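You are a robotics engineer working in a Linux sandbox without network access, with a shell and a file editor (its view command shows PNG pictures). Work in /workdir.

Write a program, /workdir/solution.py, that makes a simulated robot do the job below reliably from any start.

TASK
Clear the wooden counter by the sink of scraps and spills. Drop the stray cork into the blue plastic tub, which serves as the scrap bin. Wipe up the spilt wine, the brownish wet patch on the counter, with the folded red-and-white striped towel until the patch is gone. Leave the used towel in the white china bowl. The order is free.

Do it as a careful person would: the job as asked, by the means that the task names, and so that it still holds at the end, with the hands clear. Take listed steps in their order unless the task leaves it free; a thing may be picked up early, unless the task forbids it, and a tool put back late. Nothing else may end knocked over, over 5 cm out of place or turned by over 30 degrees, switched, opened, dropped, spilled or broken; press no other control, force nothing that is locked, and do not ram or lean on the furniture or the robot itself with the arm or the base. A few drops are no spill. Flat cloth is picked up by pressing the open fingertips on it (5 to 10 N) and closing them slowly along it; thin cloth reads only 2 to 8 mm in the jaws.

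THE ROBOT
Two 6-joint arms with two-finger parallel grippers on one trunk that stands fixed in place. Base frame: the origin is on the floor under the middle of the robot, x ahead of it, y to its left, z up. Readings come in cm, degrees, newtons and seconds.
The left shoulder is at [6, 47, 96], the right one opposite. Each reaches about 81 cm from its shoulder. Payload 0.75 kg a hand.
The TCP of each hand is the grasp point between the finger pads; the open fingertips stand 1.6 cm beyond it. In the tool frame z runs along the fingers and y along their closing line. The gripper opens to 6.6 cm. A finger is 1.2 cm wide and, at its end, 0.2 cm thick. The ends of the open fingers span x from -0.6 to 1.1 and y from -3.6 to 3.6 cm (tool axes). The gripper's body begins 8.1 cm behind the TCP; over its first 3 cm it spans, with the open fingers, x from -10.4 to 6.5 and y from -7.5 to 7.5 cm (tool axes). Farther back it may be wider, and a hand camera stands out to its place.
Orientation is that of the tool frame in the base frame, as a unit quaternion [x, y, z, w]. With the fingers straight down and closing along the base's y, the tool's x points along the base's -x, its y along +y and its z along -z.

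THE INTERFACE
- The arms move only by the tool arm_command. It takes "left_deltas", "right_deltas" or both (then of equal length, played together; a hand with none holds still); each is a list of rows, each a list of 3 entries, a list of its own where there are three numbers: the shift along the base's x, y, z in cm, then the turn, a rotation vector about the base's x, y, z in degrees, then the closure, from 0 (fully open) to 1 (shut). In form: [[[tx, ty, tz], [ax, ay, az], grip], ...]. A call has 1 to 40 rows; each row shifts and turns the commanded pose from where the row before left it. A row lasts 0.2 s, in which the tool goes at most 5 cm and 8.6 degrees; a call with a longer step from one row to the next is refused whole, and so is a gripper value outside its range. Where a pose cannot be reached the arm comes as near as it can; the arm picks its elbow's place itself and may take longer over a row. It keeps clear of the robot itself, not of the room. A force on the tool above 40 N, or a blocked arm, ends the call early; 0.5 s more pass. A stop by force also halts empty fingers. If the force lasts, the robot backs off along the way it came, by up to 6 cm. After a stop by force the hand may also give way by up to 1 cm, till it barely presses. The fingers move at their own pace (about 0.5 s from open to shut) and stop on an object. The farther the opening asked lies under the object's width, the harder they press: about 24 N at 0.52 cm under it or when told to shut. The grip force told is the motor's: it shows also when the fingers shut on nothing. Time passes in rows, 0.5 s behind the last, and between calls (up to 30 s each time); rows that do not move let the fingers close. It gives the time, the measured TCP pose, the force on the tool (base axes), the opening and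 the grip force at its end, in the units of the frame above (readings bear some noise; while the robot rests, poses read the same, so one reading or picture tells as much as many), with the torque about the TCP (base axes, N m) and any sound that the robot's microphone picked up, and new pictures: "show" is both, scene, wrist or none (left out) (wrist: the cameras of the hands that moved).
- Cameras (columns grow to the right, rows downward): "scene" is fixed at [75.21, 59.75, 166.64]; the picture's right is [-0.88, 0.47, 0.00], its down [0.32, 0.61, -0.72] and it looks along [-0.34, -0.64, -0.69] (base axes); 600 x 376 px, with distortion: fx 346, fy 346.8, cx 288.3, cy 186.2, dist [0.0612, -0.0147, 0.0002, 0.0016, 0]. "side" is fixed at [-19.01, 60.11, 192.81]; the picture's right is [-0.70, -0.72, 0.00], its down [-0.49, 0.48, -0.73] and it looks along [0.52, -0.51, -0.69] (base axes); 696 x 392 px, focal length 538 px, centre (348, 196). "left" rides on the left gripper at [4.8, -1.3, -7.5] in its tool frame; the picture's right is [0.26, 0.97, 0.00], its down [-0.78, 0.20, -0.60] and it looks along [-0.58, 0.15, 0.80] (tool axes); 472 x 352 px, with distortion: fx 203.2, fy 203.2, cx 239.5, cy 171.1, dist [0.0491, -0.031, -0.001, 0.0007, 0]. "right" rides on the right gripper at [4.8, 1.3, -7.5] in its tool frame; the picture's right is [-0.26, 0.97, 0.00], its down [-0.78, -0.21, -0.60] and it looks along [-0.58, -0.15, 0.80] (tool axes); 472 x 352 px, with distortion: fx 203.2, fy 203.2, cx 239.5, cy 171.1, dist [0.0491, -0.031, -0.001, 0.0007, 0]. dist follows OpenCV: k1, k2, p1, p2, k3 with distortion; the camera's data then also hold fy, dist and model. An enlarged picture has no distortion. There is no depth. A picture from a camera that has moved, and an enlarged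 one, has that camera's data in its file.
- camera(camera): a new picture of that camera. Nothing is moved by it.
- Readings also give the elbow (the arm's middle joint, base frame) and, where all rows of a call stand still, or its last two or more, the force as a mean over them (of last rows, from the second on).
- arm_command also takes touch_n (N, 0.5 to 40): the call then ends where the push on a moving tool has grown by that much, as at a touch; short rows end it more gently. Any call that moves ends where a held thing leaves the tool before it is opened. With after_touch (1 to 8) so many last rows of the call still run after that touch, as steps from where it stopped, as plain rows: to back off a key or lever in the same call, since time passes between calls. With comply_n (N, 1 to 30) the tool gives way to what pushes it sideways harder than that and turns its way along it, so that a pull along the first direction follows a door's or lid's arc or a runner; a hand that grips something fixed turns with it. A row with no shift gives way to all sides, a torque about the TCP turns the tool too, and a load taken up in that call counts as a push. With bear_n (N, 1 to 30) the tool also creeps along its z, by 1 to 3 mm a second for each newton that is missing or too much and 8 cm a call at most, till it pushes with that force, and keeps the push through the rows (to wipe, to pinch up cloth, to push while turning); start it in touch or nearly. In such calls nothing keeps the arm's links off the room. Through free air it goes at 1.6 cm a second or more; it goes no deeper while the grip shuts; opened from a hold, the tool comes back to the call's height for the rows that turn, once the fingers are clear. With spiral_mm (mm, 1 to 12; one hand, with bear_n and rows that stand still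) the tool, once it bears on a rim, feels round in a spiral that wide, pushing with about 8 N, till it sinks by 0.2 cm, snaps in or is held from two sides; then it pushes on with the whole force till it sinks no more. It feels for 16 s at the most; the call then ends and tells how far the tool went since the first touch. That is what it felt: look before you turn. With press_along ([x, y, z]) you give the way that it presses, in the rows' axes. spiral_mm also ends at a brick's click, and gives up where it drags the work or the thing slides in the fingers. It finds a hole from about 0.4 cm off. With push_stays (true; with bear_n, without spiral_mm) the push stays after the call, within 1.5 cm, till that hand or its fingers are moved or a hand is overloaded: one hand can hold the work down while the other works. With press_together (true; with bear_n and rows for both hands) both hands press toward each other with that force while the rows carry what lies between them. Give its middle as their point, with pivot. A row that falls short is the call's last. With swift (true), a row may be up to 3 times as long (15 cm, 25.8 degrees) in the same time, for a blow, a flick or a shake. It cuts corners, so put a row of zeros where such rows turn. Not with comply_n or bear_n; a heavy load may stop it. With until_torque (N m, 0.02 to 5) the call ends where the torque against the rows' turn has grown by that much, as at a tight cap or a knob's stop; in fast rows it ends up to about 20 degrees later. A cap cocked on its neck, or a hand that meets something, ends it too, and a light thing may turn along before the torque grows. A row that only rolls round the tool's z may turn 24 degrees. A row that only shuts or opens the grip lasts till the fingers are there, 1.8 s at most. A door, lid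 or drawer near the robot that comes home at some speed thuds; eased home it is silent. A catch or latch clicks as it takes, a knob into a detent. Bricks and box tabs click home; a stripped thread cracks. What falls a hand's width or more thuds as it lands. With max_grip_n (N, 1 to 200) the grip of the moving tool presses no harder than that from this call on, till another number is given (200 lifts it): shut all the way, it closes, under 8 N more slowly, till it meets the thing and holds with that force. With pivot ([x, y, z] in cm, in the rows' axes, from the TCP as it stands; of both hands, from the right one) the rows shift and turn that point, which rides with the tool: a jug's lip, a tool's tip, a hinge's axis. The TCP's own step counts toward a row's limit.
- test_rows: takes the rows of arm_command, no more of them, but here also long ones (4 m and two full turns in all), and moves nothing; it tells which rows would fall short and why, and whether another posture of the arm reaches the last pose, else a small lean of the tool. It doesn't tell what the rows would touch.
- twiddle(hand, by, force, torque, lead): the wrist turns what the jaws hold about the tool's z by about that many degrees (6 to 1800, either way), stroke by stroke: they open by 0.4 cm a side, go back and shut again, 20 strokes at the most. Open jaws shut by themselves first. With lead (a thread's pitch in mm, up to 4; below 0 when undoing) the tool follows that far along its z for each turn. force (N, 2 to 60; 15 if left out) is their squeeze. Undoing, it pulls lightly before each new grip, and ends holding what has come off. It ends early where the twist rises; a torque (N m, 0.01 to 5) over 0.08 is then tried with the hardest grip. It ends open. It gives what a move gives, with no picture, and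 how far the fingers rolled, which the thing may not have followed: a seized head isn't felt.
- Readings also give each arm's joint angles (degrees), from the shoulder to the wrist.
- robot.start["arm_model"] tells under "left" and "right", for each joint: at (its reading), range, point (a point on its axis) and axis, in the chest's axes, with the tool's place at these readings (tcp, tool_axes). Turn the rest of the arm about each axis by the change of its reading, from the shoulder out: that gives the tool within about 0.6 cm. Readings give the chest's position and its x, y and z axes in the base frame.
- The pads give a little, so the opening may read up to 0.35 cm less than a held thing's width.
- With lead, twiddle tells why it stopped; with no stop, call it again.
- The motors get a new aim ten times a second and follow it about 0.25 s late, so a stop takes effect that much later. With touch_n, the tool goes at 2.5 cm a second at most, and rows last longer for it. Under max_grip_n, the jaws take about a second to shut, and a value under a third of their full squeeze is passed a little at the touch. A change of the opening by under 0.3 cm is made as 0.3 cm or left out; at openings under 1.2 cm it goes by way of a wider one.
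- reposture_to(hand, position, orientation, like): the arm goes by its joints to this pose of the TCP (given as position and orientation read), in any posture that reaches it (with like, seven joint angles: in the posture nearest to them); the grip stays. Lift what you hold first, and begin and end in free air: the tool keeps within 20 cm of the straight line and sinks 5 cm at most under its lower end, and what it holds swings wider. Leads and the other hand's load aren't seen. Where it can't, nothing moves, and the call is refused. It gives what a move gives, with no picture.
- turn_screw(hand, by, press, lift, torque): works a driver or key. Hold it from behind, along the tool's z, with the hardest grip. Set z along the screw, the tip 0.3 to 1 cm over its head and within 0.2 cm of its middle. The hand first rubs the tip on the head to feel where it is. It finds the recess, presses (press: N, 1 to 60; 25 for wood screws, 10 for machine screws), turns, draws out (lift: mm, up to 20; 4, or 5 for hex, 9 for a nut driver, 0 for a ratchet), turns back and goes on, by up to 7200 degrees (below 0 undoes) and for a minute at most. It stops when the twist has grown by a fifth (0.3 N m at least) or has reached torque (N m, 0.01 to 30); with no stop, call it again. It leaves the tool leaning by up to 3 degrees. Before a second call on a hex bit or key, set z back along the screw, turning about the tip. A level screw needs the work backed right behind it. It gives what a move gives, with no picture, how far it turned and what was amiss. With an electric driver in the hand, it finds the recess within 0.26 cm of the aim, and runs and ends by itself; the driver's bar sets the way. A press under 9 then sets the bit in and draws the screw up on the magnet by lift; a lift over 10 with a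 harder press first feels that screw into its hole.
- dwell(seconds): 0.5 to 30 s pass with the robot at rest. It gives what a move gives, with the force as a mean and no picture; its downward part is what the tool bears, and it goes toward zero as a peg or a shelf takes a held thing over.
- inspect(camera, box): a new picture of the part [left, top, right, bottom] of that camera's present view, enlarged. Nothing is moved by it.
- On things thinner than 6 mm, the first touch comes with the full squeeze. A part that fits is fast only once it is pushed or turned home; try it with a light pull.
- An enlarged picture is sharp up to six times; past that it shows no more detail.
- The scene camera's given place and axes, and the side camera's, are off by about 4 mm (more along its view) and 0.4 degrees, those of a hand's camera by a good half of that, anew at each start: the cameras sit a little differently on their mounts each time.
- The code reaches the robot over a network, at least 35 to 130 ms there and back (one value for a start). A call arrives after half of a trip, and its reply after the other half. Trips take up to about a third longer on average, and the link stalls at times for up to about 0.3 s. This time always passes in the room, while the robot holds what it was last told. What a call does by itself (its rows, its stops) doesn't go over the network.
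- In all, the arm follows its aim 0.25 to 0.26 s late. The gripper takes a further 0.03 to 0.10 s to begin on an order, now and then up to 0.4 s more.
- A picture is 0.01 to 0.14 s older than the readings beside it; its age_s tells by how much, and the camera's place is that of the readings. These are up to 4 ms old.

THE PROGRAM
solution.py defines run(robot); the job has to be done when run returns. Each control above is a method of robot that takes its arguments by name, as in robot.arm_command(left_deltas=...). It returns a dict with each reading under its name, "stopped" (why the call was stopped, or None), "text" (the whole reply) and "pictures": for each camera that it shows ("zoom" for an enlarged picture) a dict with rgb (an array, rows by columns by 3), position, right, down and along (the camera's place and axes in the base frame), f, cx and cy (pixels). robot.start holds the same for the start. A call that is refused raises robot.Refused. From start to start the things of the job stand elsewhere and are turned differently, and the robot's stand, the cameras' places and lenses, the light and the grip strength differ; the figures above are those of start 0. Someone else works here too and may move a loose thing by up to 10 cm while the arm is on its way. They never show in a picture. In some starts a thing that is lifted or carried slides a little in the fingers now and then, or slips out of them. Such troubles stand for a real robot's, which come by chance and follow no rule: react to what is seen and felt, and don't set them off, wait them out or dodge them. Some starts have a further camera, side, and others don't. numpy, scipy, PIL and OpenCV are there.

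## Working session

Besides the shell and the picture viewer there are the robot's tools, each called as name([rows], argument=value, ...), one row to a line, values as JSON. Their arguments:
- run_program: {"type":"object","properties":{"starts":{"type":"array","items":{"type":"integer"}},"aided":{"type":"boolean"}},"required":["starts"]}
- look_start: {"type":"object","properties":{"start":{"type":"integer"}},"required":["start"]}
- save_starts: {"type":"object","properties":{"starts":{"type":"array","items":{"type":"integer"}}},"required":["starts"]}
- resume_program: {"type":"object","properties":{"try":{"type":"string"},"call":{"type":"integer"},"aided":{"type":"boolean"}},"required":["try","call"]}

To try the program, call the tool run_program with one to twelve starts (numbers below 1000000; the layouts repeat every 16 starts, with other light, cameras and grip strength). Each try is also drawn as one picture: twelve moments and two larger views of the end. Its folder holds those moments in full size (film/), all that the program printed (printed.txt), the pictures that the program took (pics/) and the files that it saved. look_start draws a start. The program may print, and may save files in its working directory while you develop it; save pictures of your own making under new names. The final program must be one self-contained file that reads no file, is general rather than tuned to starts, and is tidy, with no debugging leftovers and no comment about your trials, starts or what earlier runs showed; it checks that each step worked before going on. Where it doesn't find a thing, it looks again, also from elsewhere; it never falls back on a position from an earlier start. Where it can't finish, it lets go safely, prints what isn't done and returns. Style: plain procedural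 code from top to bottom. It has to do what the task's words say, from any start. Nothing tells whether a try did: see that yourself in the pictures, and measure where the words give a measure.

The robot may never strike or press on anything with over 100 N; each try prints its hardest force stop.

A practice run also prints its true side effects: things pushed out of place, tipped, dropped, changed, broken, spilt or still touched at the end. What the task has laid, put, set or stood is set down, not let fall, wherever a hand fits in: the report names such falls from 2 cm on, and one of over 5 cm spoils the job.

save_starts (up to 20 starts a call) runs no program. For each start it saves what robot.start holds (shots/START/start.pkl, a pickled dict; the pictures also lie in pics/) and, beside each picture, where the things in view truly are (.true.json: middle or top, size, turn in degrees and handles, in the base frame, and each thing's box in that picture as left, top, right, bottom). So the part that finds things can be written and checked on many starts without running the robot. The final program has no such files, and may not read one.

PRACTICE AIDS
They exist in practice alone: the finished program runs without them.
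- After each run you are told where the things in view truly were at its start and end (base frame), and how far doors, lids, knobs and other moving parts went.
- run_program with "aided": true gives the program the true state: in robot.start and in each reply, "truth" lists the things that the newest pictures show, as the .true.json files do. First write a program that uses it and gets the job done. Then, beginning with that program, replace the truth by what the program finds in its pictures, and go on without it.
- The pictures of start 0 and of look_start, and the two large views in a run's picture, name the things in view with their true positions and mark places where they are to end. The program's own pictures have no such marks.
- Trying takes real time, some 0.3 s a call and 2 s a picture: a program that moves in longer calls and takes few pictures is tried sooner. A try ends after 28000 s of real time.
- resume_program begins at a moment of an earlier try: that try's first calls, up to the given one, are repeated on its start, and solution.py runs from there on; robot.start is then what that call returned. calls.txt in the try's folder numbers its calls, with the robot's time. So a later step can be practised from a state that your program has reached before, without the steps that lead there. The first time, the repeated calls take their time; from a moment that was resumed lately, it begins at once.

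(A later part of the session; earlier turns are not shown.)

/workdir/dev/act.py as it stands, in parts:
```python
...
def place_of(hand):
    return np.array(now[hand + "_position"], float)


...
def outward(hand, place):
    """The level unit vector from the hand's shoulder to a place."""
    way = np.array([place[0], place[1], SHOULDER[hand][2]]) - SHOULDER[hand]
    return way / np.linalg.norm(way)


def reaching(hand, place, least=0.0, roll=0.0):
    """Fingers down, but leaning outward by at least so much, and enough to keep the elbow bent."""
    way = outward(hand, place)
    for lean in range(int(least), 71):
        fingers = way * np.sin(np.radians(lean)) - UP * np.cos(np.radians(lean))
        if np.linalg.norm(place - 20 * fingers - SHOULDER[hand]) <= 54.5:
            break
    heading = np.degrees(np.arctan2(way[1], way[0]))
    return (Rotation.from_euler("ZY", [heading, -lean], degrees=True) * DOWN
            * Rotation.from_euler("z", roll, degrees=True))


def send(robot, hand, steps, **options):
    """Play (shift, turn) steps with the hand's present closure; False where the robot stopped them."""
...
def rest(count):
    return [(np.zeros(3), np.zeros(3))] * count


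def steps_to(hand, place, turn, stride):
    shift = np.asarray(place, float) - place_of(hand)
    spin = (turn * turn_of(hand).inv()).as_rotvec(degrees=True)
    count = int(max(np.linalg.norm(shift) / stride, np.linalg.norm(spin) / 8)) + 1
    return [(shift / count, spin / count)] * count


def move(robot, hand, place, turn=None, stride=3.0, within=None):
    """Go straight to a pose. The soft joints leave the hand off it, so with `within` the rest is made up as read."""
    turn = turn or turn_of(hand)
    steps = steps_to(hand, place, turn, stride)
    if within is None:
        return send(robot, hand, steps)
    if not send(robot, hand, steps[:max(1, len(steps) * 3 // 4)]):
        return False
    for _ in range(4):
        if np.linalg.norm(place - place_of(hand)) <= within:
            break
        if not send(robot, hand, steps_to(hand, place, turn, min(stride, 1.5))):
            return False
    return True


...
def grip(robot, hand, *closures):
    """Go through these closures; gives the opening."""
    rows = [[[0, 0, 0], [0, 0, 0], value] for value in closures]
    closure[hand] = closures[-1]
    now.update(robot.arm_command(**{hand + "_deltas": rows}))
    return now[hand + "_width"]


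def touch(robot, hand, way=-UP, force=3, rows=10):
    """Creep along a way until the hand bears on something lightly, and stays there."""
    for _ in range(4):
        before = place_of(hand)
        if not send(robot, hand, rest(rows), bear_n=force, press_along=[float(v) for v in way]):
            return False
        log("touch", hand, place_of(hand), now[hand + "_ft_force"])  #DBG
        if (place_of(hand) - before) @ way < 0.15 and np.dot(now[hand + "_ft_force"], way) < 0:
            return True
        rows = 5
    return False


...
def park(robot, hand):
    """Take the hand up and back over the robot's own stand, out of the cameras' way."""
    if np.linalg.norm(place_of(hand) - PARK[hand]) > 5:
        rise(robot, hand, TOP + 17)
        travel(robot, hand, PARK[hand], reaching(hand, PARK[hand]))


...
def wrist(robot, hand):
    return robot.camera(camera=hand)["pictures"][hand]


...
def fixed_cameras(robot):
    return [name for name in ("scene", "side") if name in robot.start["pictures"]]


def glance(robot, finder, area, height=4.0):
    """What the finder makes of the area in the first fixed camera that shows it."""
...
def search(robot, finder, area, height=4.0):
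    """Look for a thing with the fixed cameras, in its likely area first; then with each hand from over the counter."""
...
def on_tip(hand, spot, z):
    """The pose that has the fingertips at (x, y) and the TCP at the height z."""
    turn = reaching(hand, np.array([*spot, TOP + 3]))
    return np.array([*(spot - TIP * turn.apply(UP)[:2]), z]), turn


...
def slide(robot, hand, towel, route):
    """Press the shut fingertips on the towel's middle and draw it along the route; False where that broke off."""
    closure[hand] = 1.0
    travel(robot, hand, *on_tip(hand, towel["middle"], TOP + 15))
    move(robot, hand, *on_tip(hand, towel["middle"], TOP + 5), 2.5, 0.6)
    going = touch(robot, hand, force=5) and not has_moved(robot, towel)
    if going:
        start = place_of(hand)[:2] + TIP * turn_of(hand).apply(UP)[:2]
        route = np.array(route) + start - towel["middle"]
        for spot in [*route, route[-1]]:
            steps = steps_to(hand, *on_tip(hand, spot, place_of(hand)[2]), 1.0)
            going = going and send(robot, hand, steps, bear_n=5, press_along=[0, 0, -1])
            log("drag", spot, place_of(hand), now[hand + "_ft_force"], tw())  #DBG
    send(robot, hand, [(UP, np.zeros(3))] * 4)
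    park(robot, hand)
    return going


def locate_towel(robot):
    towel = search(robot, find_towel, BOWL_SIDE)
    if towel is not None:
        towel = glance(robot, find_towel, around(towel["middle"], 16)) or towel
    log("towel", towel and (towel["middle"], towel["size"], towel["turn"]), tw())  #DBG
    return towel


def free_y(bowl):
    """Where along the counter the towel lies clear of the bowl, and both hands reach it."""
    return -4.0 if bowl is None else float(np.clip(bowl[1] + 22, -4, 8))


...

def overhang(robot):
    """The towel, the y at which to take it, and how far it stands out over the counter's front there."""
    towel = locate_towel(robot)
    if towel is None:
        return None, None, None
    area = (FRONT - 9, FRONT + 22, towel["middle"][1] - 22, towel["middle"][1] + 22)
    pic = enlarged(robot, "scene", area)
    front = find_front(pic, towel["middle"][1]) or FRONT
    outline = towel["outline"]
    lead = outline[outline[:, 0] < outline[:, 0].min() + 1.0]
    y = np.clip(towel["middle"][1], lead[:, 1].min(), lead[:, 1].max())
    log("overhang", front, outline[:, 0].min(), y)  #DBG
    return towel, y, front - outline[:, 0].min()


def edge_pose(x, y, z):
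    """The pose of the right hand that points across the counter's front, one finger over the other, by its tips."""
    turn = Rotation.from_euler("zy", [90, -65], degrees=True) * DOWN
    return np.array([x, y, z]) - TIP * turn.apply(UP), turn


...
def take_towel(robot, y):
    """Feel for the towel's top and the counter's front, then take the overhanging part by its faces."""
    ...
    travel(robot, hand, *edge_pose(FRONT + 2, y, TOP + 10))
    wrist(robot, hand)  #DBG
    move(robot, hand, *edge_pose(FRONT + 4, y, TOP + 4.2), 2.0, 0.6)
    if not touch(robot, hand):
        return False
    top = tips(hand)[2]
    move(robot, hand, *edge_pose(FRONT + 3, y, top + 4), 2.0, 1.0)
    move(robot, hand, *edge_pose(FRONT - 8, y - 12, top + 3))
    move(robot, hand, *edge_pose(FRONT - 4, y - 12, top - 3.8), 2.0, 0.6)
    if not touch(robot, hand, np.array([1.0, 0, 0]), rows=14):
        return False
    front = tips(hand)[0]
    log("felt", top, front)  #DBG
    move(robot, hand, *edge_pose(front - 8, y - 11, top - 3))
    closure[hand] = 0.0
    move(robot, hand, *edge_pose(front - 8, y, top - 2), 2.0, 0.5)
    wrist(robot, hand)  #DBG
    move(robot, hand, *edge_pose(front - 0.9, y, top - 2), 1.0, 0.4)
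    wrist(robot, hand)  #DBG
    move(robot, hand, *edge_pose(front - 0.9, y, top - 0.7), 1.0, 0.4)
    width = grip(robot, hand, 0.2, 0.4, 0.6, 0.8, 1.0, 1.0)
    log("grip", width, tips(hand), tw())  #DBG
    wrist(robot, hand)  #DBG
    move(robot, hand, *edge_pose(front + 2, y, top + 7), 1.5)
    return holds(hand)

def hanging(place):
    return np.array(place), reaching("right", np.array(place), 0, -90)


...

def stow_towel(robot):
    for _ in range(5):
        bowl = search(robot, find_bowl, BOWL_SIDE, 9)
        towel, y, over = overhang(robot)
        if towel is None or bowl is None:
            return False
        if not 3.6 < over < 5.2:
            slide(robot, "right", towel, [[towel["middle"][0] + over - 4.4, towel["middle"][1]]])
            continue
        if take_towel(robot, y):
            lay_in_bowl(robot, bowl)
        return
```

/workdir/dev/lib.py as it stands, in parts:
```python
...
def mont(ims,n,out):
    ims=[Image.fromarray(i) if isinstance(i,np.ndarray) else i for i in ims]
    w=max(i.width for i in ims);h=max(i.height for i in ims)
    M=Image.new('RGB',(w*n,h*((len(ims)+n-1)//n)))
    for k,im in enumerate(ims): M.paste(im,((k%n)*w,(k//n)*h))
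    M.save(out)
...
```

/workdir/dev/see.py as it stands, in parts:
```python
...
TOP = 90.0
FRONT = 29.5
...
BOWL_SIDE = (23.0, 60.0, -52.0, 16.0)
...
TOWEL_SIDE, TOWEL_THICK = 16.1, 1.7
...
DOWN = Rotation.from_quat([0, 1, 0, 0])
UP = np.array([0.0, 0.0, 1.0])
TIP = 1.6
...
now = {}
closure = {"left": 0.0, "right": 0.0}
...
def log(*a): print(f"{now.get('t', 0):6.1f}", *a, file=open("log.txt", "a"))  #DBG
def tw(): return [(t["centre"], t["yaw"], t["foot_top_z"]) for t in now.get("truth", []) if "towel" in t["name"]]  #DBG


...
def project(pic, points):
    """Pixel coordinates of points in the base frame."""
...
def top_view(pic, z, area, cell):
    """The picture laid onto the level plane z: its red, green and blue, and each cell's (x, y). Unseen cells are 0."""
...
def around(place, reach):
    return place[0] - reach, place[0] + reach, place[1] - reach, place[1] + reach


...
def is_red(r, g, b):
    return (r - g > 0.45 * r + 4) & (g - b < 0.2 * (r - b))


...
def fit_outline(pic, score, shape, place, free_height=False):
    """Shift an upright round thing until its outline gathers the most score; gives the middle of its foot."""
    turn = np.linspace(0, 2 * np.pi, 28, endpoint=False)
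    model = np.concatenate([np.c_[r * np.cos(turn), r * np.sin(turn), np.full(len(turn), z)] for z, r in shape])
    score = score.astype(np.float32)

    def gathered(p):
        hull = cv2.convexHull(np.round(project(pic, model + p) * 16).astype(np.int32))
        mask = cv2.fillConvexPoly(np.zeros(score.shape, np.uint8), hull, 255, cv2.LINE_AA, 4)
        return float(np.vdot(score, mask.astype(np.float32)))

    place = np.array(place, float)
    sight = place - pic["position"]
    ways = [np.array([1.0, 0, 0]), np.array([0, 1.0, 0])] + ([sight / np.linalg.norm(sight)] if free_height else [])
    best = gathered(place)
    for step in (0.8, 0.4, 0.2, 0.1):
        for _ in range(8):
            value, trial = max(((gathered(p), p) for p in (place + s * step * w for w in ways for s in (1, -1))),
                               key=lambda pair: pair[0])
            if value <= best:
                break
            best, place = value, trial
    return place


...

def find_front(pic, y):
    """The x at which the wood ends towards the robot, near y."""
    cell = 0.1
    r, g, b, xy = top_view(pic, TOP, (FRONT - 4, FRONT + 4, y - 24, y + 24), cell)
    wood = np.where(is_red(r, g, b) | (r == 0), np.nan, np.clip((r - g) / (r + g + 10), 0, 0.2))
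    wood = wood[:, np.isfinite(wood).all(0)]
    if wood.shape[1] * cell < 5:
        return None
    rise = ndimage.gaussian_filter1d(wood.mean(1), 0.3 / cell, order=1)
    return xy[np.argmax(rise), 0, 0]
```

View /workdir/runs/017_start18/film.png

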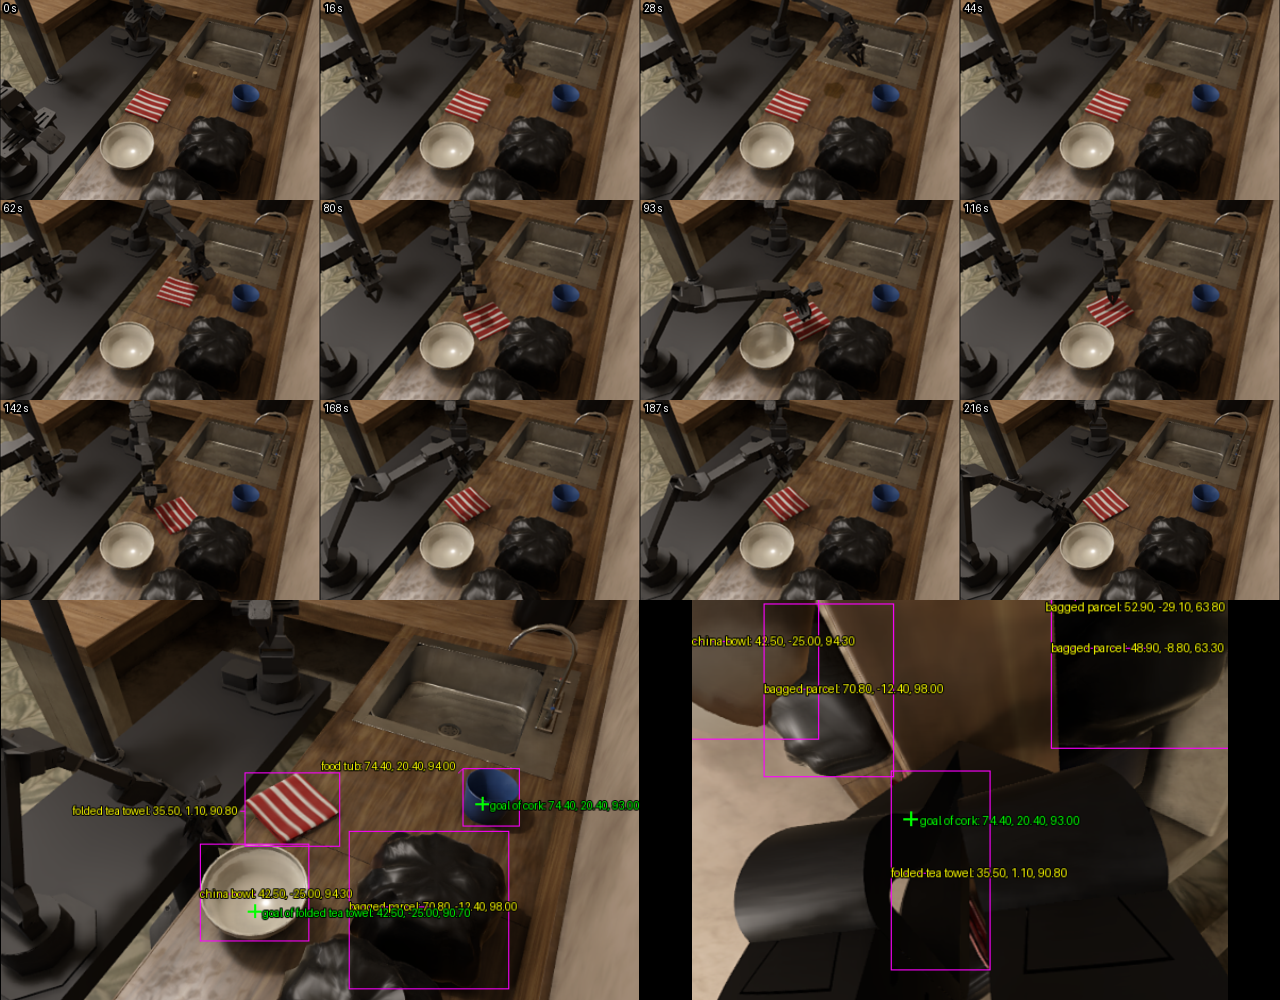

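```bash
cd /workdir; cat > dev/r2.py <<'E'


def run(robot):
    now.update(robot.start); h = "left"
    park(robot, "right")
    V = [("base", 1, 5, 1.0, 0, 0, 0), ("fast", 1, 5, 2.5, 0, 0, 0), ("hard", 1, 12, 1.0, 0, 0, 0), ("soft", 1, 2, 1.0, 0, 0, 0),
         ("open", 0, 5, 1.0, 0, 0, 0), ("open90", 0, 5, 1.0, 90, 0, 0), ("shut90", 1, 5, 1.0, 90, 0, 0), ("lean40", 1, 5, 1.0, 0, 40, 0), ("lean40r90", 1, 5, 1.0, 90, 35, 0),
         ("half", 0.7, 5, 1.0, 0, 0, 0), ("slow", 1, 5, 0.4, 0, 0, 0)]
    out = []
    for name, g, F, v, roll, lean, _ in V:
        robot.camera(camera="scene"); now["truth"] = robot.camera(camera="scene")["truth"]
        c = np.array(tw()[0][0]); closure[h] = g
        R = reaching(h, np.array([40, 3, 93.]), lean, roll); off = -TIP * R.apply(UP) * [1, 1, 0]
        move(robot, h, c + off + 9 * UP, R); move(robot, h, c + off + 3.8 * UP, R, 2, 0.6)
        send(robot, h, rest(8), bear_n=F, press_along=[0, 0, -1])
        res = []
        for goal in ([41, 13], [40, 1]):
            p0 = place_of(h); t0 = np.array(tw()[0][0])
            send(robot, h, steps_to(h, np.array([*goal, p0[2]]) + off, R, v), bear_n=F, press_along=[0, 0, -1], show="none" if False else "wrist")
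            dp = (place_of(h) - p0)[:2]; dt = (np.array(tw()[0][0]) - t0)[:2]
            res.append(f"{np.linalg.norm(dp):.1f}/{dt @ dp / np.linalg.norm(dp):.1f}")
        send(robot, h, [(1.5 * UP, np.zeros(3))] * 6)
        out.append(name + " " + " ".join(res))
    print(" | ".join(out))
E
cat dev/see.py dev/act.py dev/r2.py > solution.py
```

```text
(no output)
```

run_program(starts=[18,0,2,13], aided=true)

```text
start 18: the program ran to its end; ended at 160 s after 101 calls; force stops 0; side effects: none; picture: runs/018_start18/film.png
truly, at the start (base frame, cm): cork middle [48.6, 29.1, 91.3], turned 110.0 degrees; food tub middle [74.4, 20.4, 94.0], turned 1.0 degrees; folded tea towel middle [37.1, 0.9, 90.8], turned -90.0 degrees; china bowl middle [42.5, -25.0, 94.3], turned -90.0 degrees; bagged parcel middle [63.9, -38.3, 98.0], turned -90.0 degrees
truly, at the end (base frame, cm): cork middle [48.6, 29.1, 91.3], turned 110.0 degrees; food tub middle [74.4, 20.4, 94.0], turned 1.0 degrees; folded tea towel middle [41.3, 2.7, 90.8], turned -80.0 degrees; china bowl middle [42.5, -25.0, 94.3], turned -90.0 degrees; bagged parcel middle [70.8, -12.4, 98.0], turned -90.0 degrees; bagged parcel middle [48.9, -8.8, 63.3], turned -90.0 degrees
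base 11.5/10.4 9.2/6.7 | fast 8.1/7.2 10.1/5.3 | hard 5.6/5.1 8.0/7.3 | soft 9.0/7.7 10.4/5.6 | open 6.6/5.1 9.7/6.9 | open90 8.3/6.2 9.5/7.1 | shut90 9.5/8.1 9.7/7.5 | lean40 8.9/8.1 9.4/8.0 | lean40r90 9.0/8.5 9.2/8.1 | half 9.2/7.6 9.9/7.2 | slow 8.5/8.1 9.1/8.7

start 0: the program ran to its end; ended at 159 s after 99 calls; force stops 0; side effects: none; picture: runs/018_start0/film.png
truly, at the start (base frame, cm): cork middle [55.1, 32.9, 91.3], turned -58.0 degrees; food tub middle [74.5, 21.7, 94.0], turned -111.0 degrees; folded tea towel middle [40.7, 1.2, 90.8], turned -33.0 degrees; china bowl middle [43.7, -25.0, 94.3], turned -90.0 degrees; bagged parcel middle [65.1, -38.3, 98.0], turned -90.0 degrees
truly, at the end (base frame, cm): cork middle [55.1, 32.9, 91.3], turned -58.0 degrees; food tub middle [74.5, 21.7, 94.0], turned -111.0 degrees; folded tea towel middle [41.2, 2.4, 90.8], turned -21.0 degrees; china bowl middle [43.7, -25.0, 94.3], turned -90.0 degrees; bagged parcel middle [72.0, -12.4, 98.0], turned -90.0 degrees; bagged parcel middle [48.9, -8.8, 63.3], turned -90.0 degrees
base 10.8/9.0 9.3/7.0 | fast 9.3/6.5 10.3/4.9 | hard 6.7/6.3 7.7/7.2 | soft 9.1/5.3 10.4/4.3 | open 7.7/6.4 9.3/8.0 | open90 9.9/9.0 9.6/7.7 | shut90 8.3/7.2 9.3/7.8 | lean40 9.4/9.1 9.3/8.7 | lean40r90 9.0/8.8 9.2/8.7 | half 9.4/7.9 9.7/7.0 | slow 8.4/8.1 9.4/9.1

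start 2: the program ran to its end; ended at 153 s after 100 calls; force stops 0; side effects: none; picture: runs/018_start2/film.png
truly, at the start (base frame, cm): cork middle [48.6, 29.1, 91.3], turned 110.0 degrees; food tub middle [74.4, 20.4, 94.0], turned 1.0 degrees; folded tea towel middle [37.1, 0.9, 90.8], turned -90.0 degrees; china bowl middle [42.5, -25.0, 94.3], turned -90.0 degrees; bagged parcel middle [63.9, -38.3, 98.0], turned -90.0 degrees
truly, at the end (base frame, cm): cork middle [48.6, 29.1, 91.3], turned 110.0 degrees; food tub middle [74.4, 20.4, 94.0], turned 1.0 degrees; folded tea towel middle [41.5, 2.5, 90.8], turned -64.0 degrees; china bowl middle [42.5, -25.0, 94.3], turned -90.0 degrees; bagged parcel middle [70.8, -12.4, 98.0], turned -90.0 degrees; bagged parcel middle [48.9, -8.8, 63.3], turned -90.0 degrees
base 11.8/10.6 9.4/7.2 | fast 8.6/7.5 10.4/5.3 | hard 5.5/5.1 8.1/7.4 | soft 9.0/7.6 10.4/5.4 | open 6.2/5.2 9.4/6.8 | open90 8.0/6.3 9.4/7.2 | shut90 9.3/7.7 9.8/7.4 | lean40 9.0/8.2 9.3/7.8 | lean40r90 8.8/8.5 9.2/8.6 | half 9.3/7.9 9.6/7.5 | slow 8.8/8.4 9.5/9.0

start 13: the program ran to its end; ended at 167 s after 104 calls; force stops 0; side effects: none; picture: runs/018_start13/film.png
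truly, at the start (base frame, cm): cork middle [41.2, 20.6, 91.3], turned -79.0 degrees; food tub middle [73.6, 20.1, 94.0], turned 112.0 degrees; folded tea towel middle [43.1, 0.7, 90.8], turned -89.0 degrees; china bowl middle [40.0, -28.1, 94.3], turned -90.0 degrees; bagged parcel middle [61.4, -41.4, 98.0], turned -90.0 degrees
truly, at the end (base frame, cm): cork middle [42.1, 22.1, 91.3], turned -85.0 degrees; food tub middle [73.6, 20.1, 94.0], turned 112.0 degrees; folded tea towel middle [41.2, 2.6, 90.8], turned -123.0 degrees; china bowl middle [40.0, -28.1, 94.3], turned -90.0 degrees; bagged parcel middle [68.3, -15.5, 98.0], turned -90.0 degrees; bagged parcel middle [48.9, -8.8, 63.3], turned -90.0 degrees
base 11.8/10.3 9.8/8.0 | fast 10.1/8.2 10.4/5.5 | hard 6.5/6.0 8.2/7.5 | soft 9.1/6.2 10.3/5.8 | open 8.6/5.9 9.5/7.4 | open90 10.1/8.0 9.4/8.3 | shut90 10.7/8.5 9.6/7.4 | lean40 9.9/8.9 9.6/8.6 | lean40r90 9.5/8.8 9.2/8.5 | half 9.7/7.7 9.5/7.6 | slow 9.6/9.1 9.1/8.7
```

```bash
cd /workdir; python - <<'E'
s=open('dev/act.py').read()
s=s.replace('<= 54.5:','<= 53:')
s=s.replace('''    for _ in range(4):
        before = place_of(hand)''','''    for _ in range(8):
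        before = place_of(hand)''').replace("        rows = 5\n","        rows = 6\n")
s=s.replace('''on_tip(hand, spot, place_of(hand)[2]), 1.0)
            going = going and send(robot, hand, steps, bear_n=5,''','''on_tip(hand, spot, place_of(hand)[2]), 0.45)
            going = going and send(robot, hand, steps, bear_n=7,''')
s=s.replace('touch(robot, hand, force=5) and','touch(robot, hand, force=7, rows=6) and')
s=s.replace('''turn = reaching(hand, np.array([*spot, TOP + 3]))''','''turn = reaching(hand, np.array([*spot, TOP + 3]), 25 if hand == "left" else 0)''')
s=s.replace('touch(robot, hand, np.array([1.0, 0, 0]), rows=14)','touch(robot, hand, np.array([1.0, 0, 0]), 7, 12)')
s=s.replace('FRONT - 4, y - 12','FRONT - 3.5, y - 12')
s=s.replace('over - 4.4,','over - 4.8,').replace('3.6 < over < 5.2','3.4 < over < 5.5')
open('dev/act.py','w').write(s)
E
cat > dev/r1.py <<'E'


def run(robot):
    now.update(robot.start)
    park(robot, "left"); park(robot, "right")
    bowl = search(robot, find_bowl, BOWL_SIDE, 9); towel = locate_towel(robot)
    slide(robot, "right", towel, [[36.5, free_y(bowl)]])
    stow_towel(robot)
E
cat dev/see.py dev/act.py dev/r1.py > solution.py; python -c "import solution"
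```

```text
(no output)
```

run_program(starts=[0,9,11,18,20,23], aided=true)

```text
start 0: the program ran to its end; ended at 88 s after 69 calls; force stops 0; side effects: clean towel was laid on the spill, not wiped over it; picture: runs/019_start0/film.png
truly, at the start (base frame, cm): cork middle [55.1, 32.9, 91.3], turned -58.0 degrees; food tub middle [74.5, 21.7, 94.0], turned -111.0 degrees; folded tea towel middle [40.7, 1.2, 90.8], turned -33.0 degrees; china bowl middle [43.7, -25.0, 94.3], turned -90.0 degrees; bagged parcel middle [65.1, -38.3, 98.0], turned -90.0 degrees
truly, at the end (base frame, cm): cork middle [55.1, 32.9, 91.3], turned -58.0 degrees; food tub middle [74.5, 21.7, 94.0], turned -111.0 degrees; folded tea towel middle [43.3, -25.9, 95.3], turned 0.0 degrees; china bowl middle [43.7, -25.0, 94.3], turned -90.0 degrees

start 9: the program ran to its end; ended at 109 s after 85 calls; force stops 2, the hardest at 47 N; side effects: none; picture: runs/019_start9/film.png
truly, at the start (base frame, cm): cork middle [51.3, 18.2, 91.3], turned 65.0 degrees; food tub middle [66.2, 20.3, 94.0], turned -26.0 degrees; folded tea towel middle [40.2, -14.4, 90.8], turned 90.0 degrees; china bowl middle [40.0, -38.5, 94.3], turned -90.0 degrees
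truly, at the end (base frame, cm): cork middle [51.3, 18.2, 91.3], turned 65.0 degrees; food tub middle [66.2, 20.3, 94.0], turned -26.0 degrees; folded tea towel middle [39.0, -39.1, 94.2], turned 108.0 degrees; china bowl middle [40.0, -38.6, 94.3], turned -89.0 degrees

start 11: the program ran to its end; ended at 87 s after 71 calls; force stops 0; side effects: none; picture: runs/019_start11/film.png
truly, at the start (base frame, cm): cork middle [33.7, 8.9, 91.3], turned 117.0 degrees; food tub middle [66.3, 19.9, 94.0], turned 5.0 degrees; folded tea towel middle [39.5, -10.6, 90.8], turned 139.0 degrees; china bowl middle [40.0, -36.9, 94.3], turned -90.0 degrees
truly, at the end (base frame, cm): cork middle [33.7, 8.9, 91.3], turned 117.0 degrees; food tub middle [66.3, 19.9, 94.0], turned 5.0 degrees; folded tea towel middle [38.7, -39.5, 94.0], turned 103.0 degrees; china bowl middle [39.4, -40.4, 94.3], turned -82.0 degrees

start 18: the program ran to its end; ended at 81 s after 66 calls; force stops 0; side effects: clean towel on the floor; clean towel was dropped, not set down; clean towel was laid on the spill, not wiped over it; picture: runs/019_start18/film.png
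truly, at the start (base frame, cm): cork middle [48.6, 29.1, 91.3], turned 110.0 degrees; food tub middle [74.4, 20.4, 94.0], turned 1.0 degrees; folded tea towel middle [37.1, 0.9, 90.8], turned -90.0 degrees; china bowl middle [42.5, -25.0, 94.3], turned -90.0 degrees; bagged parcel middle [63.9, -38.3, 98.0], turned -90.0 degrees
truly, at the end (base frame, cm): cork middle [48.6, 29.1, 91.3], turned 110.0 degrees; food tub middle [74.4, 20.4, 94.0], turned 1.0 degrees; folded tea towel middle [20.8, -6.4, 2.9], turned -91.0 degrees; china bowl middle [42.5, -25.0, 94.3], turned -90.0 degrees

start 20: the program ran to its end; ended at 104 s after 84 calls; force stops 0; side effects: none; picture: runs/019_start20/film.png
truly, at the start (base frame, cm): cork middle [40.5, 18.3, 91.3], turned 179.0 degrees; food tub middle [70.6, 11.2, 94.0], turned 149.0 degrees; folded tea towel middle [39.3, -7.7, 90.8], turned -95.0 degrees; china bowl middle [41.2, -35.0, 94.3], turned -90.0 degrees
truly, at the end (base frame, cm): cork middle [40.5, 18.3, 91.3], turned 179.0 degrees; food tub middle [70.6, 11.2, 94.0], turned 149.0 degrees; folded tea towel middle [37.7, -36.2, 95.8], turned -72.0 degrees; china bowl middle [39.1, -36.2, 94.3], turned -75.0 degrees

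start 23: the program ran to its end; ended at 100 s after 84 calls; force stops 0; side effects: none; picture: runs/019_start23/film.png
truly, at the start (base frame, cm): cork middle [36.1, 20.1, 91.3], turned -48.0 degrees; food tub middle [69.8, 15.5, 94.0], turned 75.0 degrees; folded tea towel middle [38.5, -13.1, 90.8], turned 65.0 degrees; china bowl middle [40.0, -35.8, 94.3], turned -90.0 degrees
truly, at the end (base frame, cm): cork middle [36.1, 20.1, 91.3], turned -48.0 degrees; food tub middle [69.8, 15.5, 94.0], turned 75.0 degrees; folded tea towel middle [38.1, -35.0, 94.5], turned 120.0 degrees; china bowl middle [38.5, -35.5, 94.3], turned -90.0 degrees
```

```bash
cd /workdir; for s in 0 9 11 18 20 23; do echo "== $s"; grep -E "overhang|felt|grip|STOP|over bowl|lower|laid" runs/019_start$s/log.txt | cut -c1-140; done; cat > dev/t7.py <<'E'
import sys,glob; sys.path.insert(0,'/workdir/dev')
from lib import *
# usage: t7.py run cam n width starts...
run,cam,n,w=sys.argv[1],sys.argv[2],int(sys.argv[3]),int(sys.argv[4])
ims=[]
for s in sys.argv[5:]:
    fs=sorted(glob.glob(f'/workdir/runs/{run}_start{s}/pics/*_{cam}.png'))[-n:]
    for f in fs:
        im=Image.open(f).convert('RGB'); im=im.resize((w,int(w*im.height/im.width))); ImageDraw.Draw(im).text((3,3),f'{s} {f[-13:-4]}',fill=(255,255,0)); ims.append(im)
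    ims+=[Image.new('RGB',(10,10))]*(n-len(fs))
mont(ims,n,'/workdir/dev/'+('m2' if cam=='zoom' else 'm1')+'.png')
E
python dev/t7.py 019 right 4 330 0 9 11 18 20 23;  python dev/t7.py 019 zoom 7 280 0 9 11 18 20 23
```

```text
== 0
  27.5 overhang 29.900000000000063 25.441982 -5.004119873046875
  49.2 felt 91.59697898846076 29.59711837982851
  61.6 grip 1.75 [28.8 -5.  91.5] [([35.5, -3.9, 91.6], -37.0, [89.5, 93.7])]
  70.8 over bowl [ 43.8 -25.7 120.2] 1.73 [([44.9, -25.5, 111.9], -47.0, [101.1, 122.6])]
  75.1 lower [ 43.6 -26.  109.5] 1.73 [([42.4, -25.9, 101.1], -35.0, [90.0, 112.2])]
  78.2 lower [ 41.2 -27.1 102.8] 1.71 [([41.4, -26.1, 97.8], 6.0, [90.2, 105.4])]
  80.9 lower [ 41.2 -27.2  98.6] 1.69 [([43.1, -26.3, 96.0], 7.0, [89.3, 102.8])]
  87.6 laid [([43.3, -25.9, 95.3], 0.0, [90.1, 100.5])] [ 43.8 -25.8]
== 9
  27.3 overhang 29.400000000000055 27.422823 -3.882150650024414
  46.2 overhang 29.400000000000055 25.026255 -3.4000701904296875
  69.7 felt 92.45150968871108 30.5184504904753
  82.4 grip 1.77 [29.7 -3.2 92.3] [([36.0, -4.0, 91.3], 91.0, [89.9, 92.7])]
  92.7 over bowl [ 40.  -38.  120.2] 1.73 [([40.6, -38.2, 111.1], 107.0, [102.0, 120.2])]
  96.9 lower [ 40.1 -38.1 109.9] 1.73 [([39.3, -38.4, 100.3], 107.0, [91.0, 109.5])]
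 101.2 STOP right 101.2 [ 37.3 -38.7 104.3] stopped in row 2 (right hand): the force on the tool passed its limit at 40 N (the readings are 
 101.2 lower [ 37.3 -38.7 104.3] 1.63 [([39.0, -39.1, 96.6], 108.0, [89.2, 103.9])]
 102.8 STOP right 102.8 [ 37.5 -38.6 104.2] stopped in row 5 (right hand): the force on the tool passed its limit at 47 N (the readings are 
 102.8 lower [ 37.5 -38.6 104.2] 1.6 [([39.0, -39.1, 96.6], 108.0, [89.2, 104.0])]
 109.0 laid [([39.0, -39.1, 94.2], 108.0, [89.2, 99.2])] [ 40. -38.]
== 11
  25.0 overhang 29.500000000000057 25.788916 -4.646476745605469
  47.8 felt 91.39317809314412 29.41789025316962
  59.7 grip 1.8 [28.7 -4.5 91.2] [([36.4, -3.9, 91.4], 145.0, [89.5, 93.3])]
  69.5 over bowl [ 40.1 -37.4 120.2] 1.75 [([40.9, -37.7, 110.8], 120.0, [99.9, 121.8])]
  73.4 lower [ 40.4 -37.6 110.1] 1.73 [([39.2, -37.5, 100.7], 147.0, [89.6, 111.9])]
  78.8 lower [ 37.1 -38.  103.3] 1.73 [([39.2, -38.2, 97.8], 122.0, [90.5, 105.0])]
  80.3 lower [ 37.  -38.8  98.1] 1.72 [([38.5, -40.2, 94.4], 103.0, [89.0, 99.9])]
  86.4 laid [([38.7, -39.5, 94.0], 103.0, [89.4, 98.5])] [ 40.2 -37.5]
== 18
  24.1 overhang 29.60000000000006 27.999998 -2.2250003814697266
  43.3 overhang 29.60000000000006 27.588436 -3.1416149139404297
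== 20
  23.2 overhang 27.70000000000003 28.9863 -5.387791633605957
  43.4 overhang 27.800000000000033 24.136776 -5.333849906921387
  65.1 felt 92.21428854025854 28.935783460310123
  77.6 grip 1.82 [28.2 -5.4 92. ] [([34.8, -6.0, 91.4], -90.0, [89.8, 93.0])]
  87.4 over bowl [ 39.2 -35.  120.4] 1.72 [([38.1, -33.5, 111.8], -70.0, [102.3, 121.3])]
  91.6 lower [ 39.4 -34.8 110. ] 1.72 [([38.5, -33.4, 101.8], -71.0, [92.8, 110.9])]
  94.6 lower [ 36.4 -35.7 103. ] 1.69 [([36.3, -34.4, 96.7], -73.0, [89.4, 103.9])]
  97.3 lower [ 36.4 -35.8  98.7] 1.69 [([37.3, -36.5, 96.0], -73.0, [89.4, 102.6])]
 103.8 laid [([37.7, -36.2, 95.8], -72.0, [89.6, 102.0])] [ 39.2 -34.8]
== 23
  24.3 overhang 29.00000000000005 26.654678 -6.003686428070068
  43.5 overhang 29.00000000000005 24.23501 -4.369999885559082
  63.8 felt 92.50869831618662 28.768744845749662
  74.5 grip 1.73 [27.9 -4.5 92.2] [([34.3, -5.1, 91.8], 74.0, [89.4, 94.3])]
  84.0 over bowl [ 40.  -35.5 120.3] 1.73 [([38.1, -33.7, 113.1], 117.0, [101.9, 124.3])]
  87.9 lower [ 39.9 -35.4 110. ] 1.7 [([38.7, -36.6, 102.4], 160.0, [90.8, 114.0])]
  90.6 lower [ 37.3 -36.3 103.3] 1.7 [([38.0, -35.2, 99.5], 108.0, [91.7, 107.2])]
  93.2 lower [ 37.1 -36.   98.4] 1.7 [([38.2, -34.9, 95.8], 115.0, [89.2, 102.4])]
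  99.7 laid [([38.1, -35.0, 94.5], 120.0, [89.0, 99.9])] [ 40.  -35.2]
```

View /workdir/dev/m1.png

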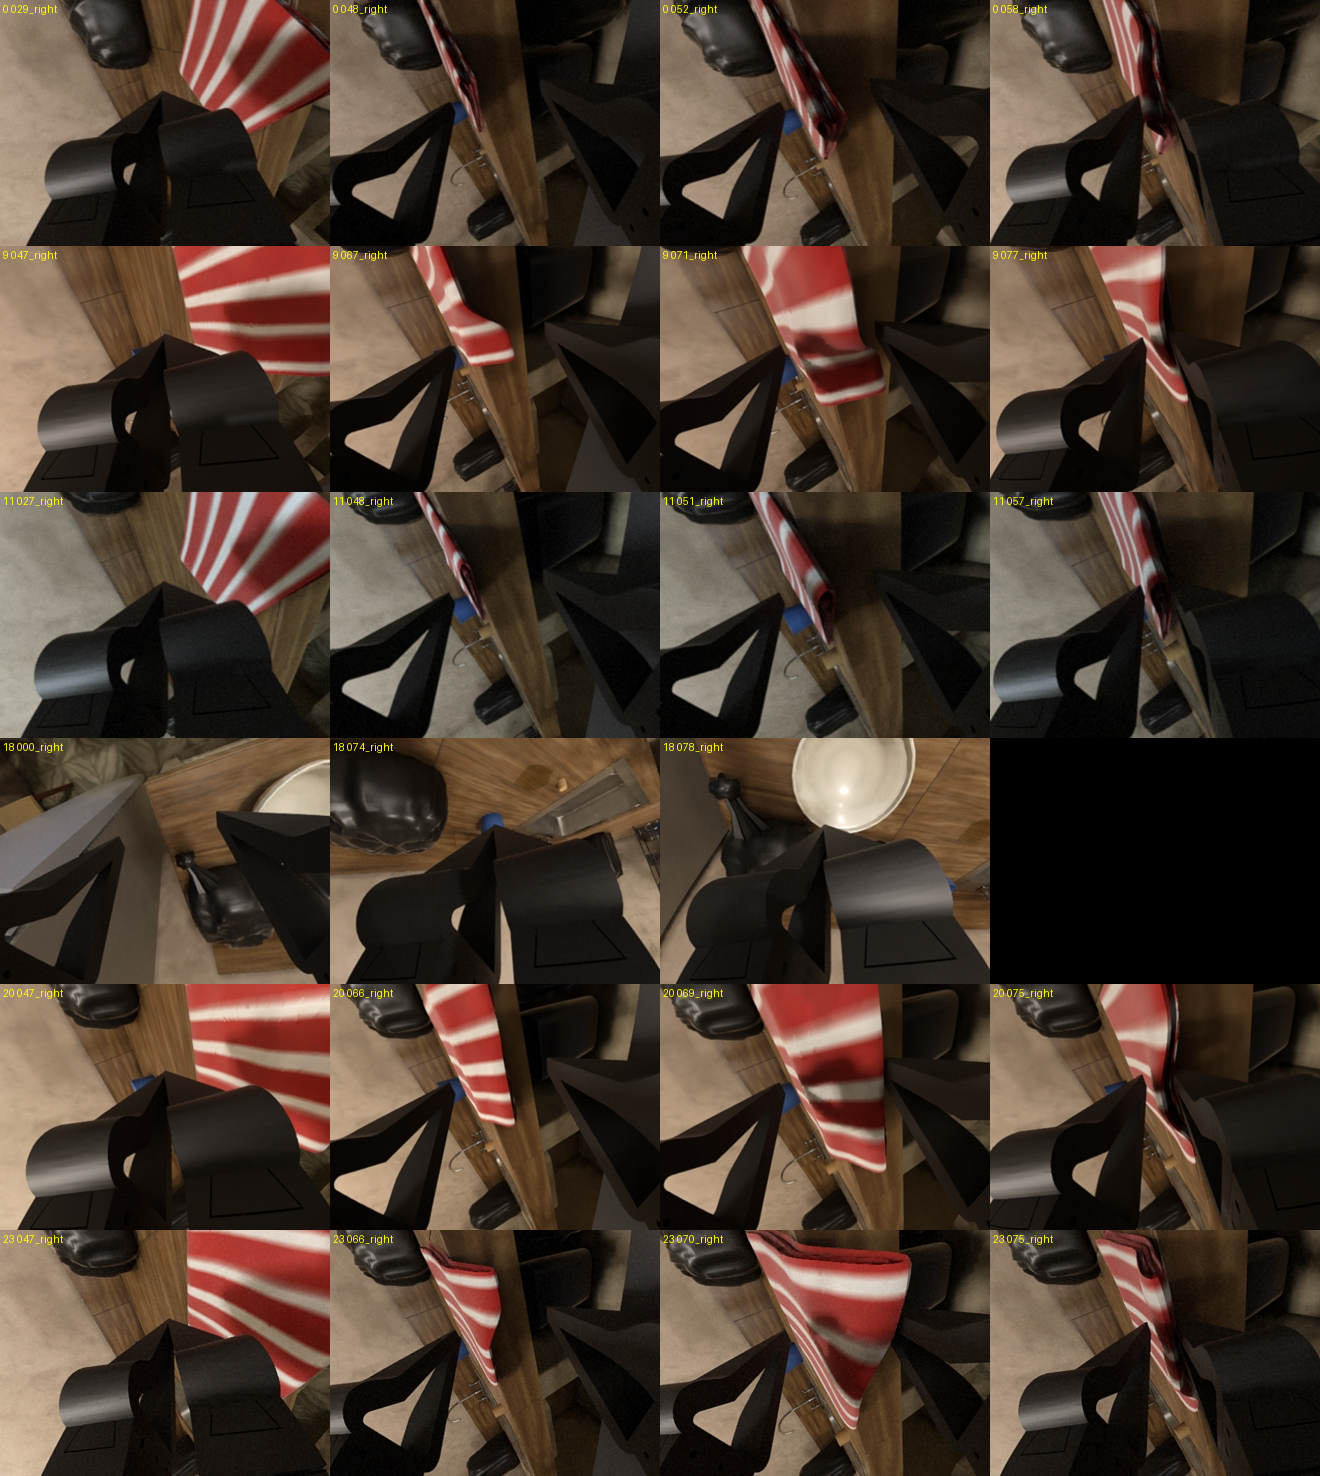

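View /workdir/dev/m2.png

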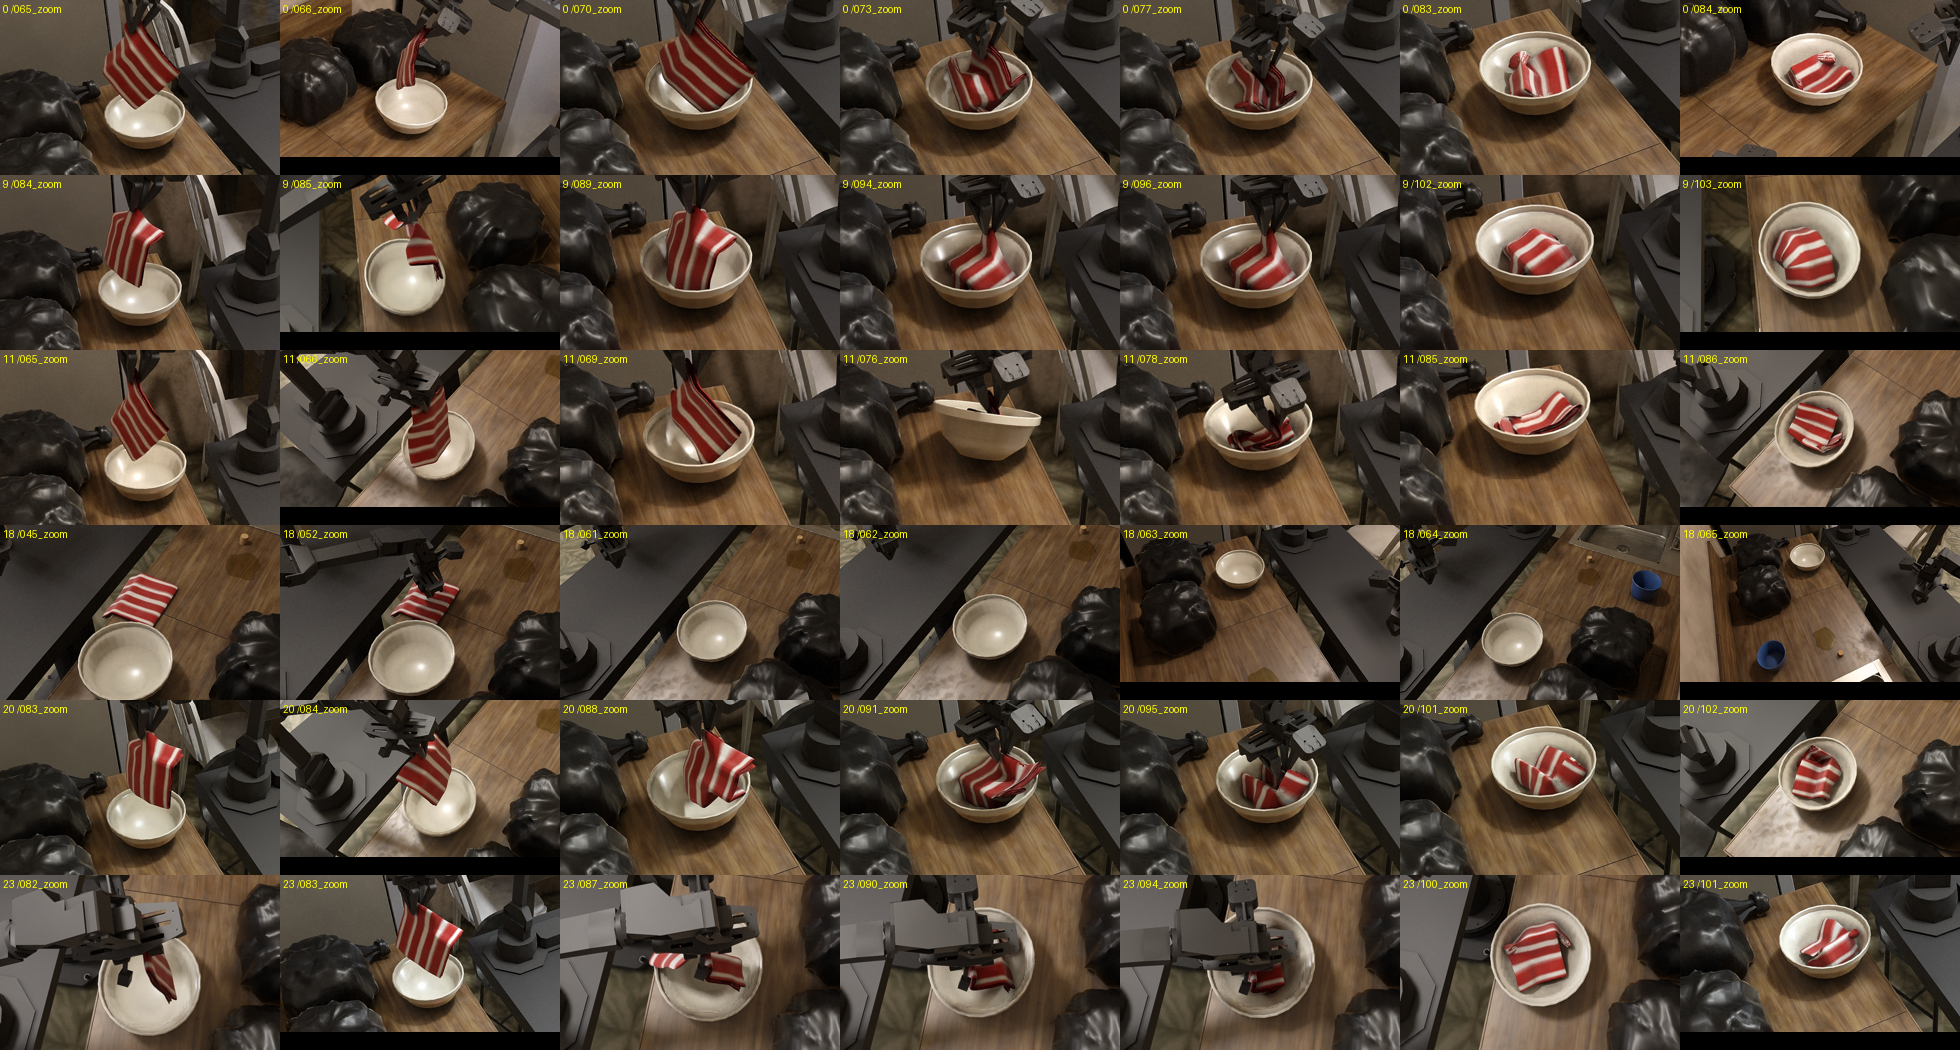

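```bash
cd /workdir; python - <<'E'
s=open('dev/act.py').read()
a=s.index('def overhang'); b=s.index('def edge_pose')
s=s[:a]+'''def seen_front(robot, y):
    """Where the fixed camera shows the counter's front near y."""
    front = glance(robot, find_front, (FRONT - 4, FRONT + 4, y - 24, y + 24))
    return FRONT if front is None else front


def stand_out(robot, towel, front):
    """Slide the towel until enough of it stands out over the counter's front; gives the y at which to take it.

    What stands out may droop, so it is reckoned from the towel's rear end and its depth while it lay flat."""
    outline = towel["outline"]
    depth = np.ptp(outline[:, 0])
    middle = towel["middle"] - [outline[:, 0].max(), 0]
    lead = outline[outline[:, 0] < outline[:, 0].min() + 1.0, 1] - towel["middle"][1]
    wanted = min(3.6 + 0.17 * max(depth - TOWEL_SIDE, 0), depth / 3.5)
    for _ in range(4):
        rear = towel["outline"][:, 0].max()
        missing = wanted - (front - (rear - depth))
        log("stand out", front, rear, depth, wanted, missing)  #DBG
        if abs(missing) < 0.6:
            return towel["middle"][1] + np.clip(0, lead.min(), lead.max())
        towel["middle"][0] = rear + middle[0] + 0.5
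        if not slide(robot, "right", towel, [towel["middle"] - [missing + 0.4 * np.sign(missing), 0]]):
            return None
        towel = locate_towel(robot)
        if towel is None:
            return None
    return None


'''+s[b:]
s=s.replace('front - 0.9','front - 0.7')
a=s.index('def stow_towel')
s=s[:a]+'''def stow_towel(robot):
    for _ in range(6):
        bowl = search(robot, find_bowl, BOWL_SIDE, 9)
        towel = locate_towel(robot)
        if towel is None or bowl is None:
            return False
        front = seen_front(robot, towel["middle"][1])
        lay_by = np.array([FRONT + 10.5, free_y(bowl)])
        if towel["outline"][:, 0].min() < front - 1.5 or np.linalg.norm(towel["middle"] - lay_by) > 6:
            slide(robot, "right", towel, [lay_by])
            continue
        y = stand_out(robot, towel, front)
        if y is not None and take_towel(robot, y):
            lay_in_bowl(robot, bowl + [FRONT - front, 0])
        return
'''
open('dev/act.py','w').write(s)
s=open('dev/see.py').read()
a=s.index('def find_front')
s=s[:a]+'''def find_front(pic, area):
    """The x at which the wood ends towards the robot."""
    cell = 0.1
    r, g, b, xy = top_view(pic, TOP, area, cell)
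    wood = np.where(is_red(r, g, b) | (r == 0), np.nan, np.clip((r - g) / (r + g + 10), 0, 0.2))
    wood = wood[:, np.isfinite(wood).all(0)]
    if wood.shape[1] * cell < 5:
        return None
    rise = ndimage.gaussian_filter1d(wood.mean(1), 0.3 / cell, order=1)
    return xy[np.argmax(rise), 0, 0]
'''
open('dev/see.py','w').write(s)
E
cat > dev/r2.py <<'E'


def bw(): return [(t["centre"][:2], t["yaw"], t["tilt"]) for t in now.get("truth", []) if "bowl" in t["name"]]


def lay_in_bowl(robot, bowl):
    hand = "right"
    y = place_of(hand)[1]
    move(robot, hand, np.array([FRONT + 7, y, TOP + 18]), Rotation.from_euler("zy", [90, -25], degrees=True) * DOWN, 2.0)
    move(robot, hand, *hanging([bowl[0], (y + bowl[1]) / 2 + 6, TOP + 30]), 2.0)
    P = {"L60": [(-1, 26, 55), (-1, 20, 55), (-4, 16, 55), (-5, 12.5, 55)],
         "ham45": [(4, 30, 0), (4, 23, 0), (-2, 20, 20), (-5, 15, 40), (-5, 12, 45)],
         "hamC": [(4, 30, 0), (4, 23, 0), (-3, 20, 0), (-6, 16, 0), (-4, 12.5, 0), (-0.5, 11, 0)],
         "rim": [(10, 30, 0), (10, 22, 0), (3, 18, 15), (-3, 14, 30), (-5, 12, 35)],
         "far": [(6, 30, 0), (6, 22.5, 0), (1, 19, 0), (-3, 15, 0), (-4, 12, 0)]}
    first = True
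    for name, path in P.items():
        way = outward(hand, bowl); middle = np.array([*bowl, TOP]); o = ""
        for k, (out, height, lean) in enumerate(path):
            p = middle + out * way + height * UP
            move(robot, hand, p, reaching(hand, p, lean, -90), 1.2 if k else 2.5, 1.2)
            if first: wrist(robot, hand); first = False
            if k: o += f" [{place_of(hand)[2]-90:.0f} F{now['right_ft_force'][2]:.0f} c{tw()[0][0][2]-90:.1f}]" if tw() else " ?"
        for camera in fixed_cameras(robot)[:1]: now["truth"] = robot.inspect(camera=camera, box=box(robot, bowl))["truth"]
        log("P", name, o, bw(), tw(), now["right_width"])
        if name != "far":
            move(robot, hand, *hanging(middle + 30 * UP), 2.0)
            bowl = np.array(bw()[0][0]) if np.linalg.norm(np.array(bw()[0][0]) - bowl) > 1.5 else bowl
    grip(robot, hand, 0.6, 0.45, 0.3, 0.3)
    park(robot, hand)
    now["truth"] = robot.inspect(camera="scene", box=box(robot, bowl))["truth"]; log("P laid", tw(), bw())


def box(robot, bowl):
    pic = robot.start["pictures"]["scene"]; a = around(bowl, 12)
    corners = project(pic, [[x, y, z] for x in a[:2] for y in a[2:] for z in (TOP, TOP + 14)])
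    low, high = (np.clip(c, 0, pic["rgb"].shape[1::-1]).astype(int) for c in (corners.min(0), corners.max(0) + 1))
    return [int(v) for v in (*low, *high)]


def run(robot):
    now.update(robot.start)
    park(robot, "left"); park(robot, "right")
    stow_towel(robot)
E
cat dev/see.py dev/act.py dev/r2.py > solution.py; python -c "import solution"
```

```text
(no output)
```

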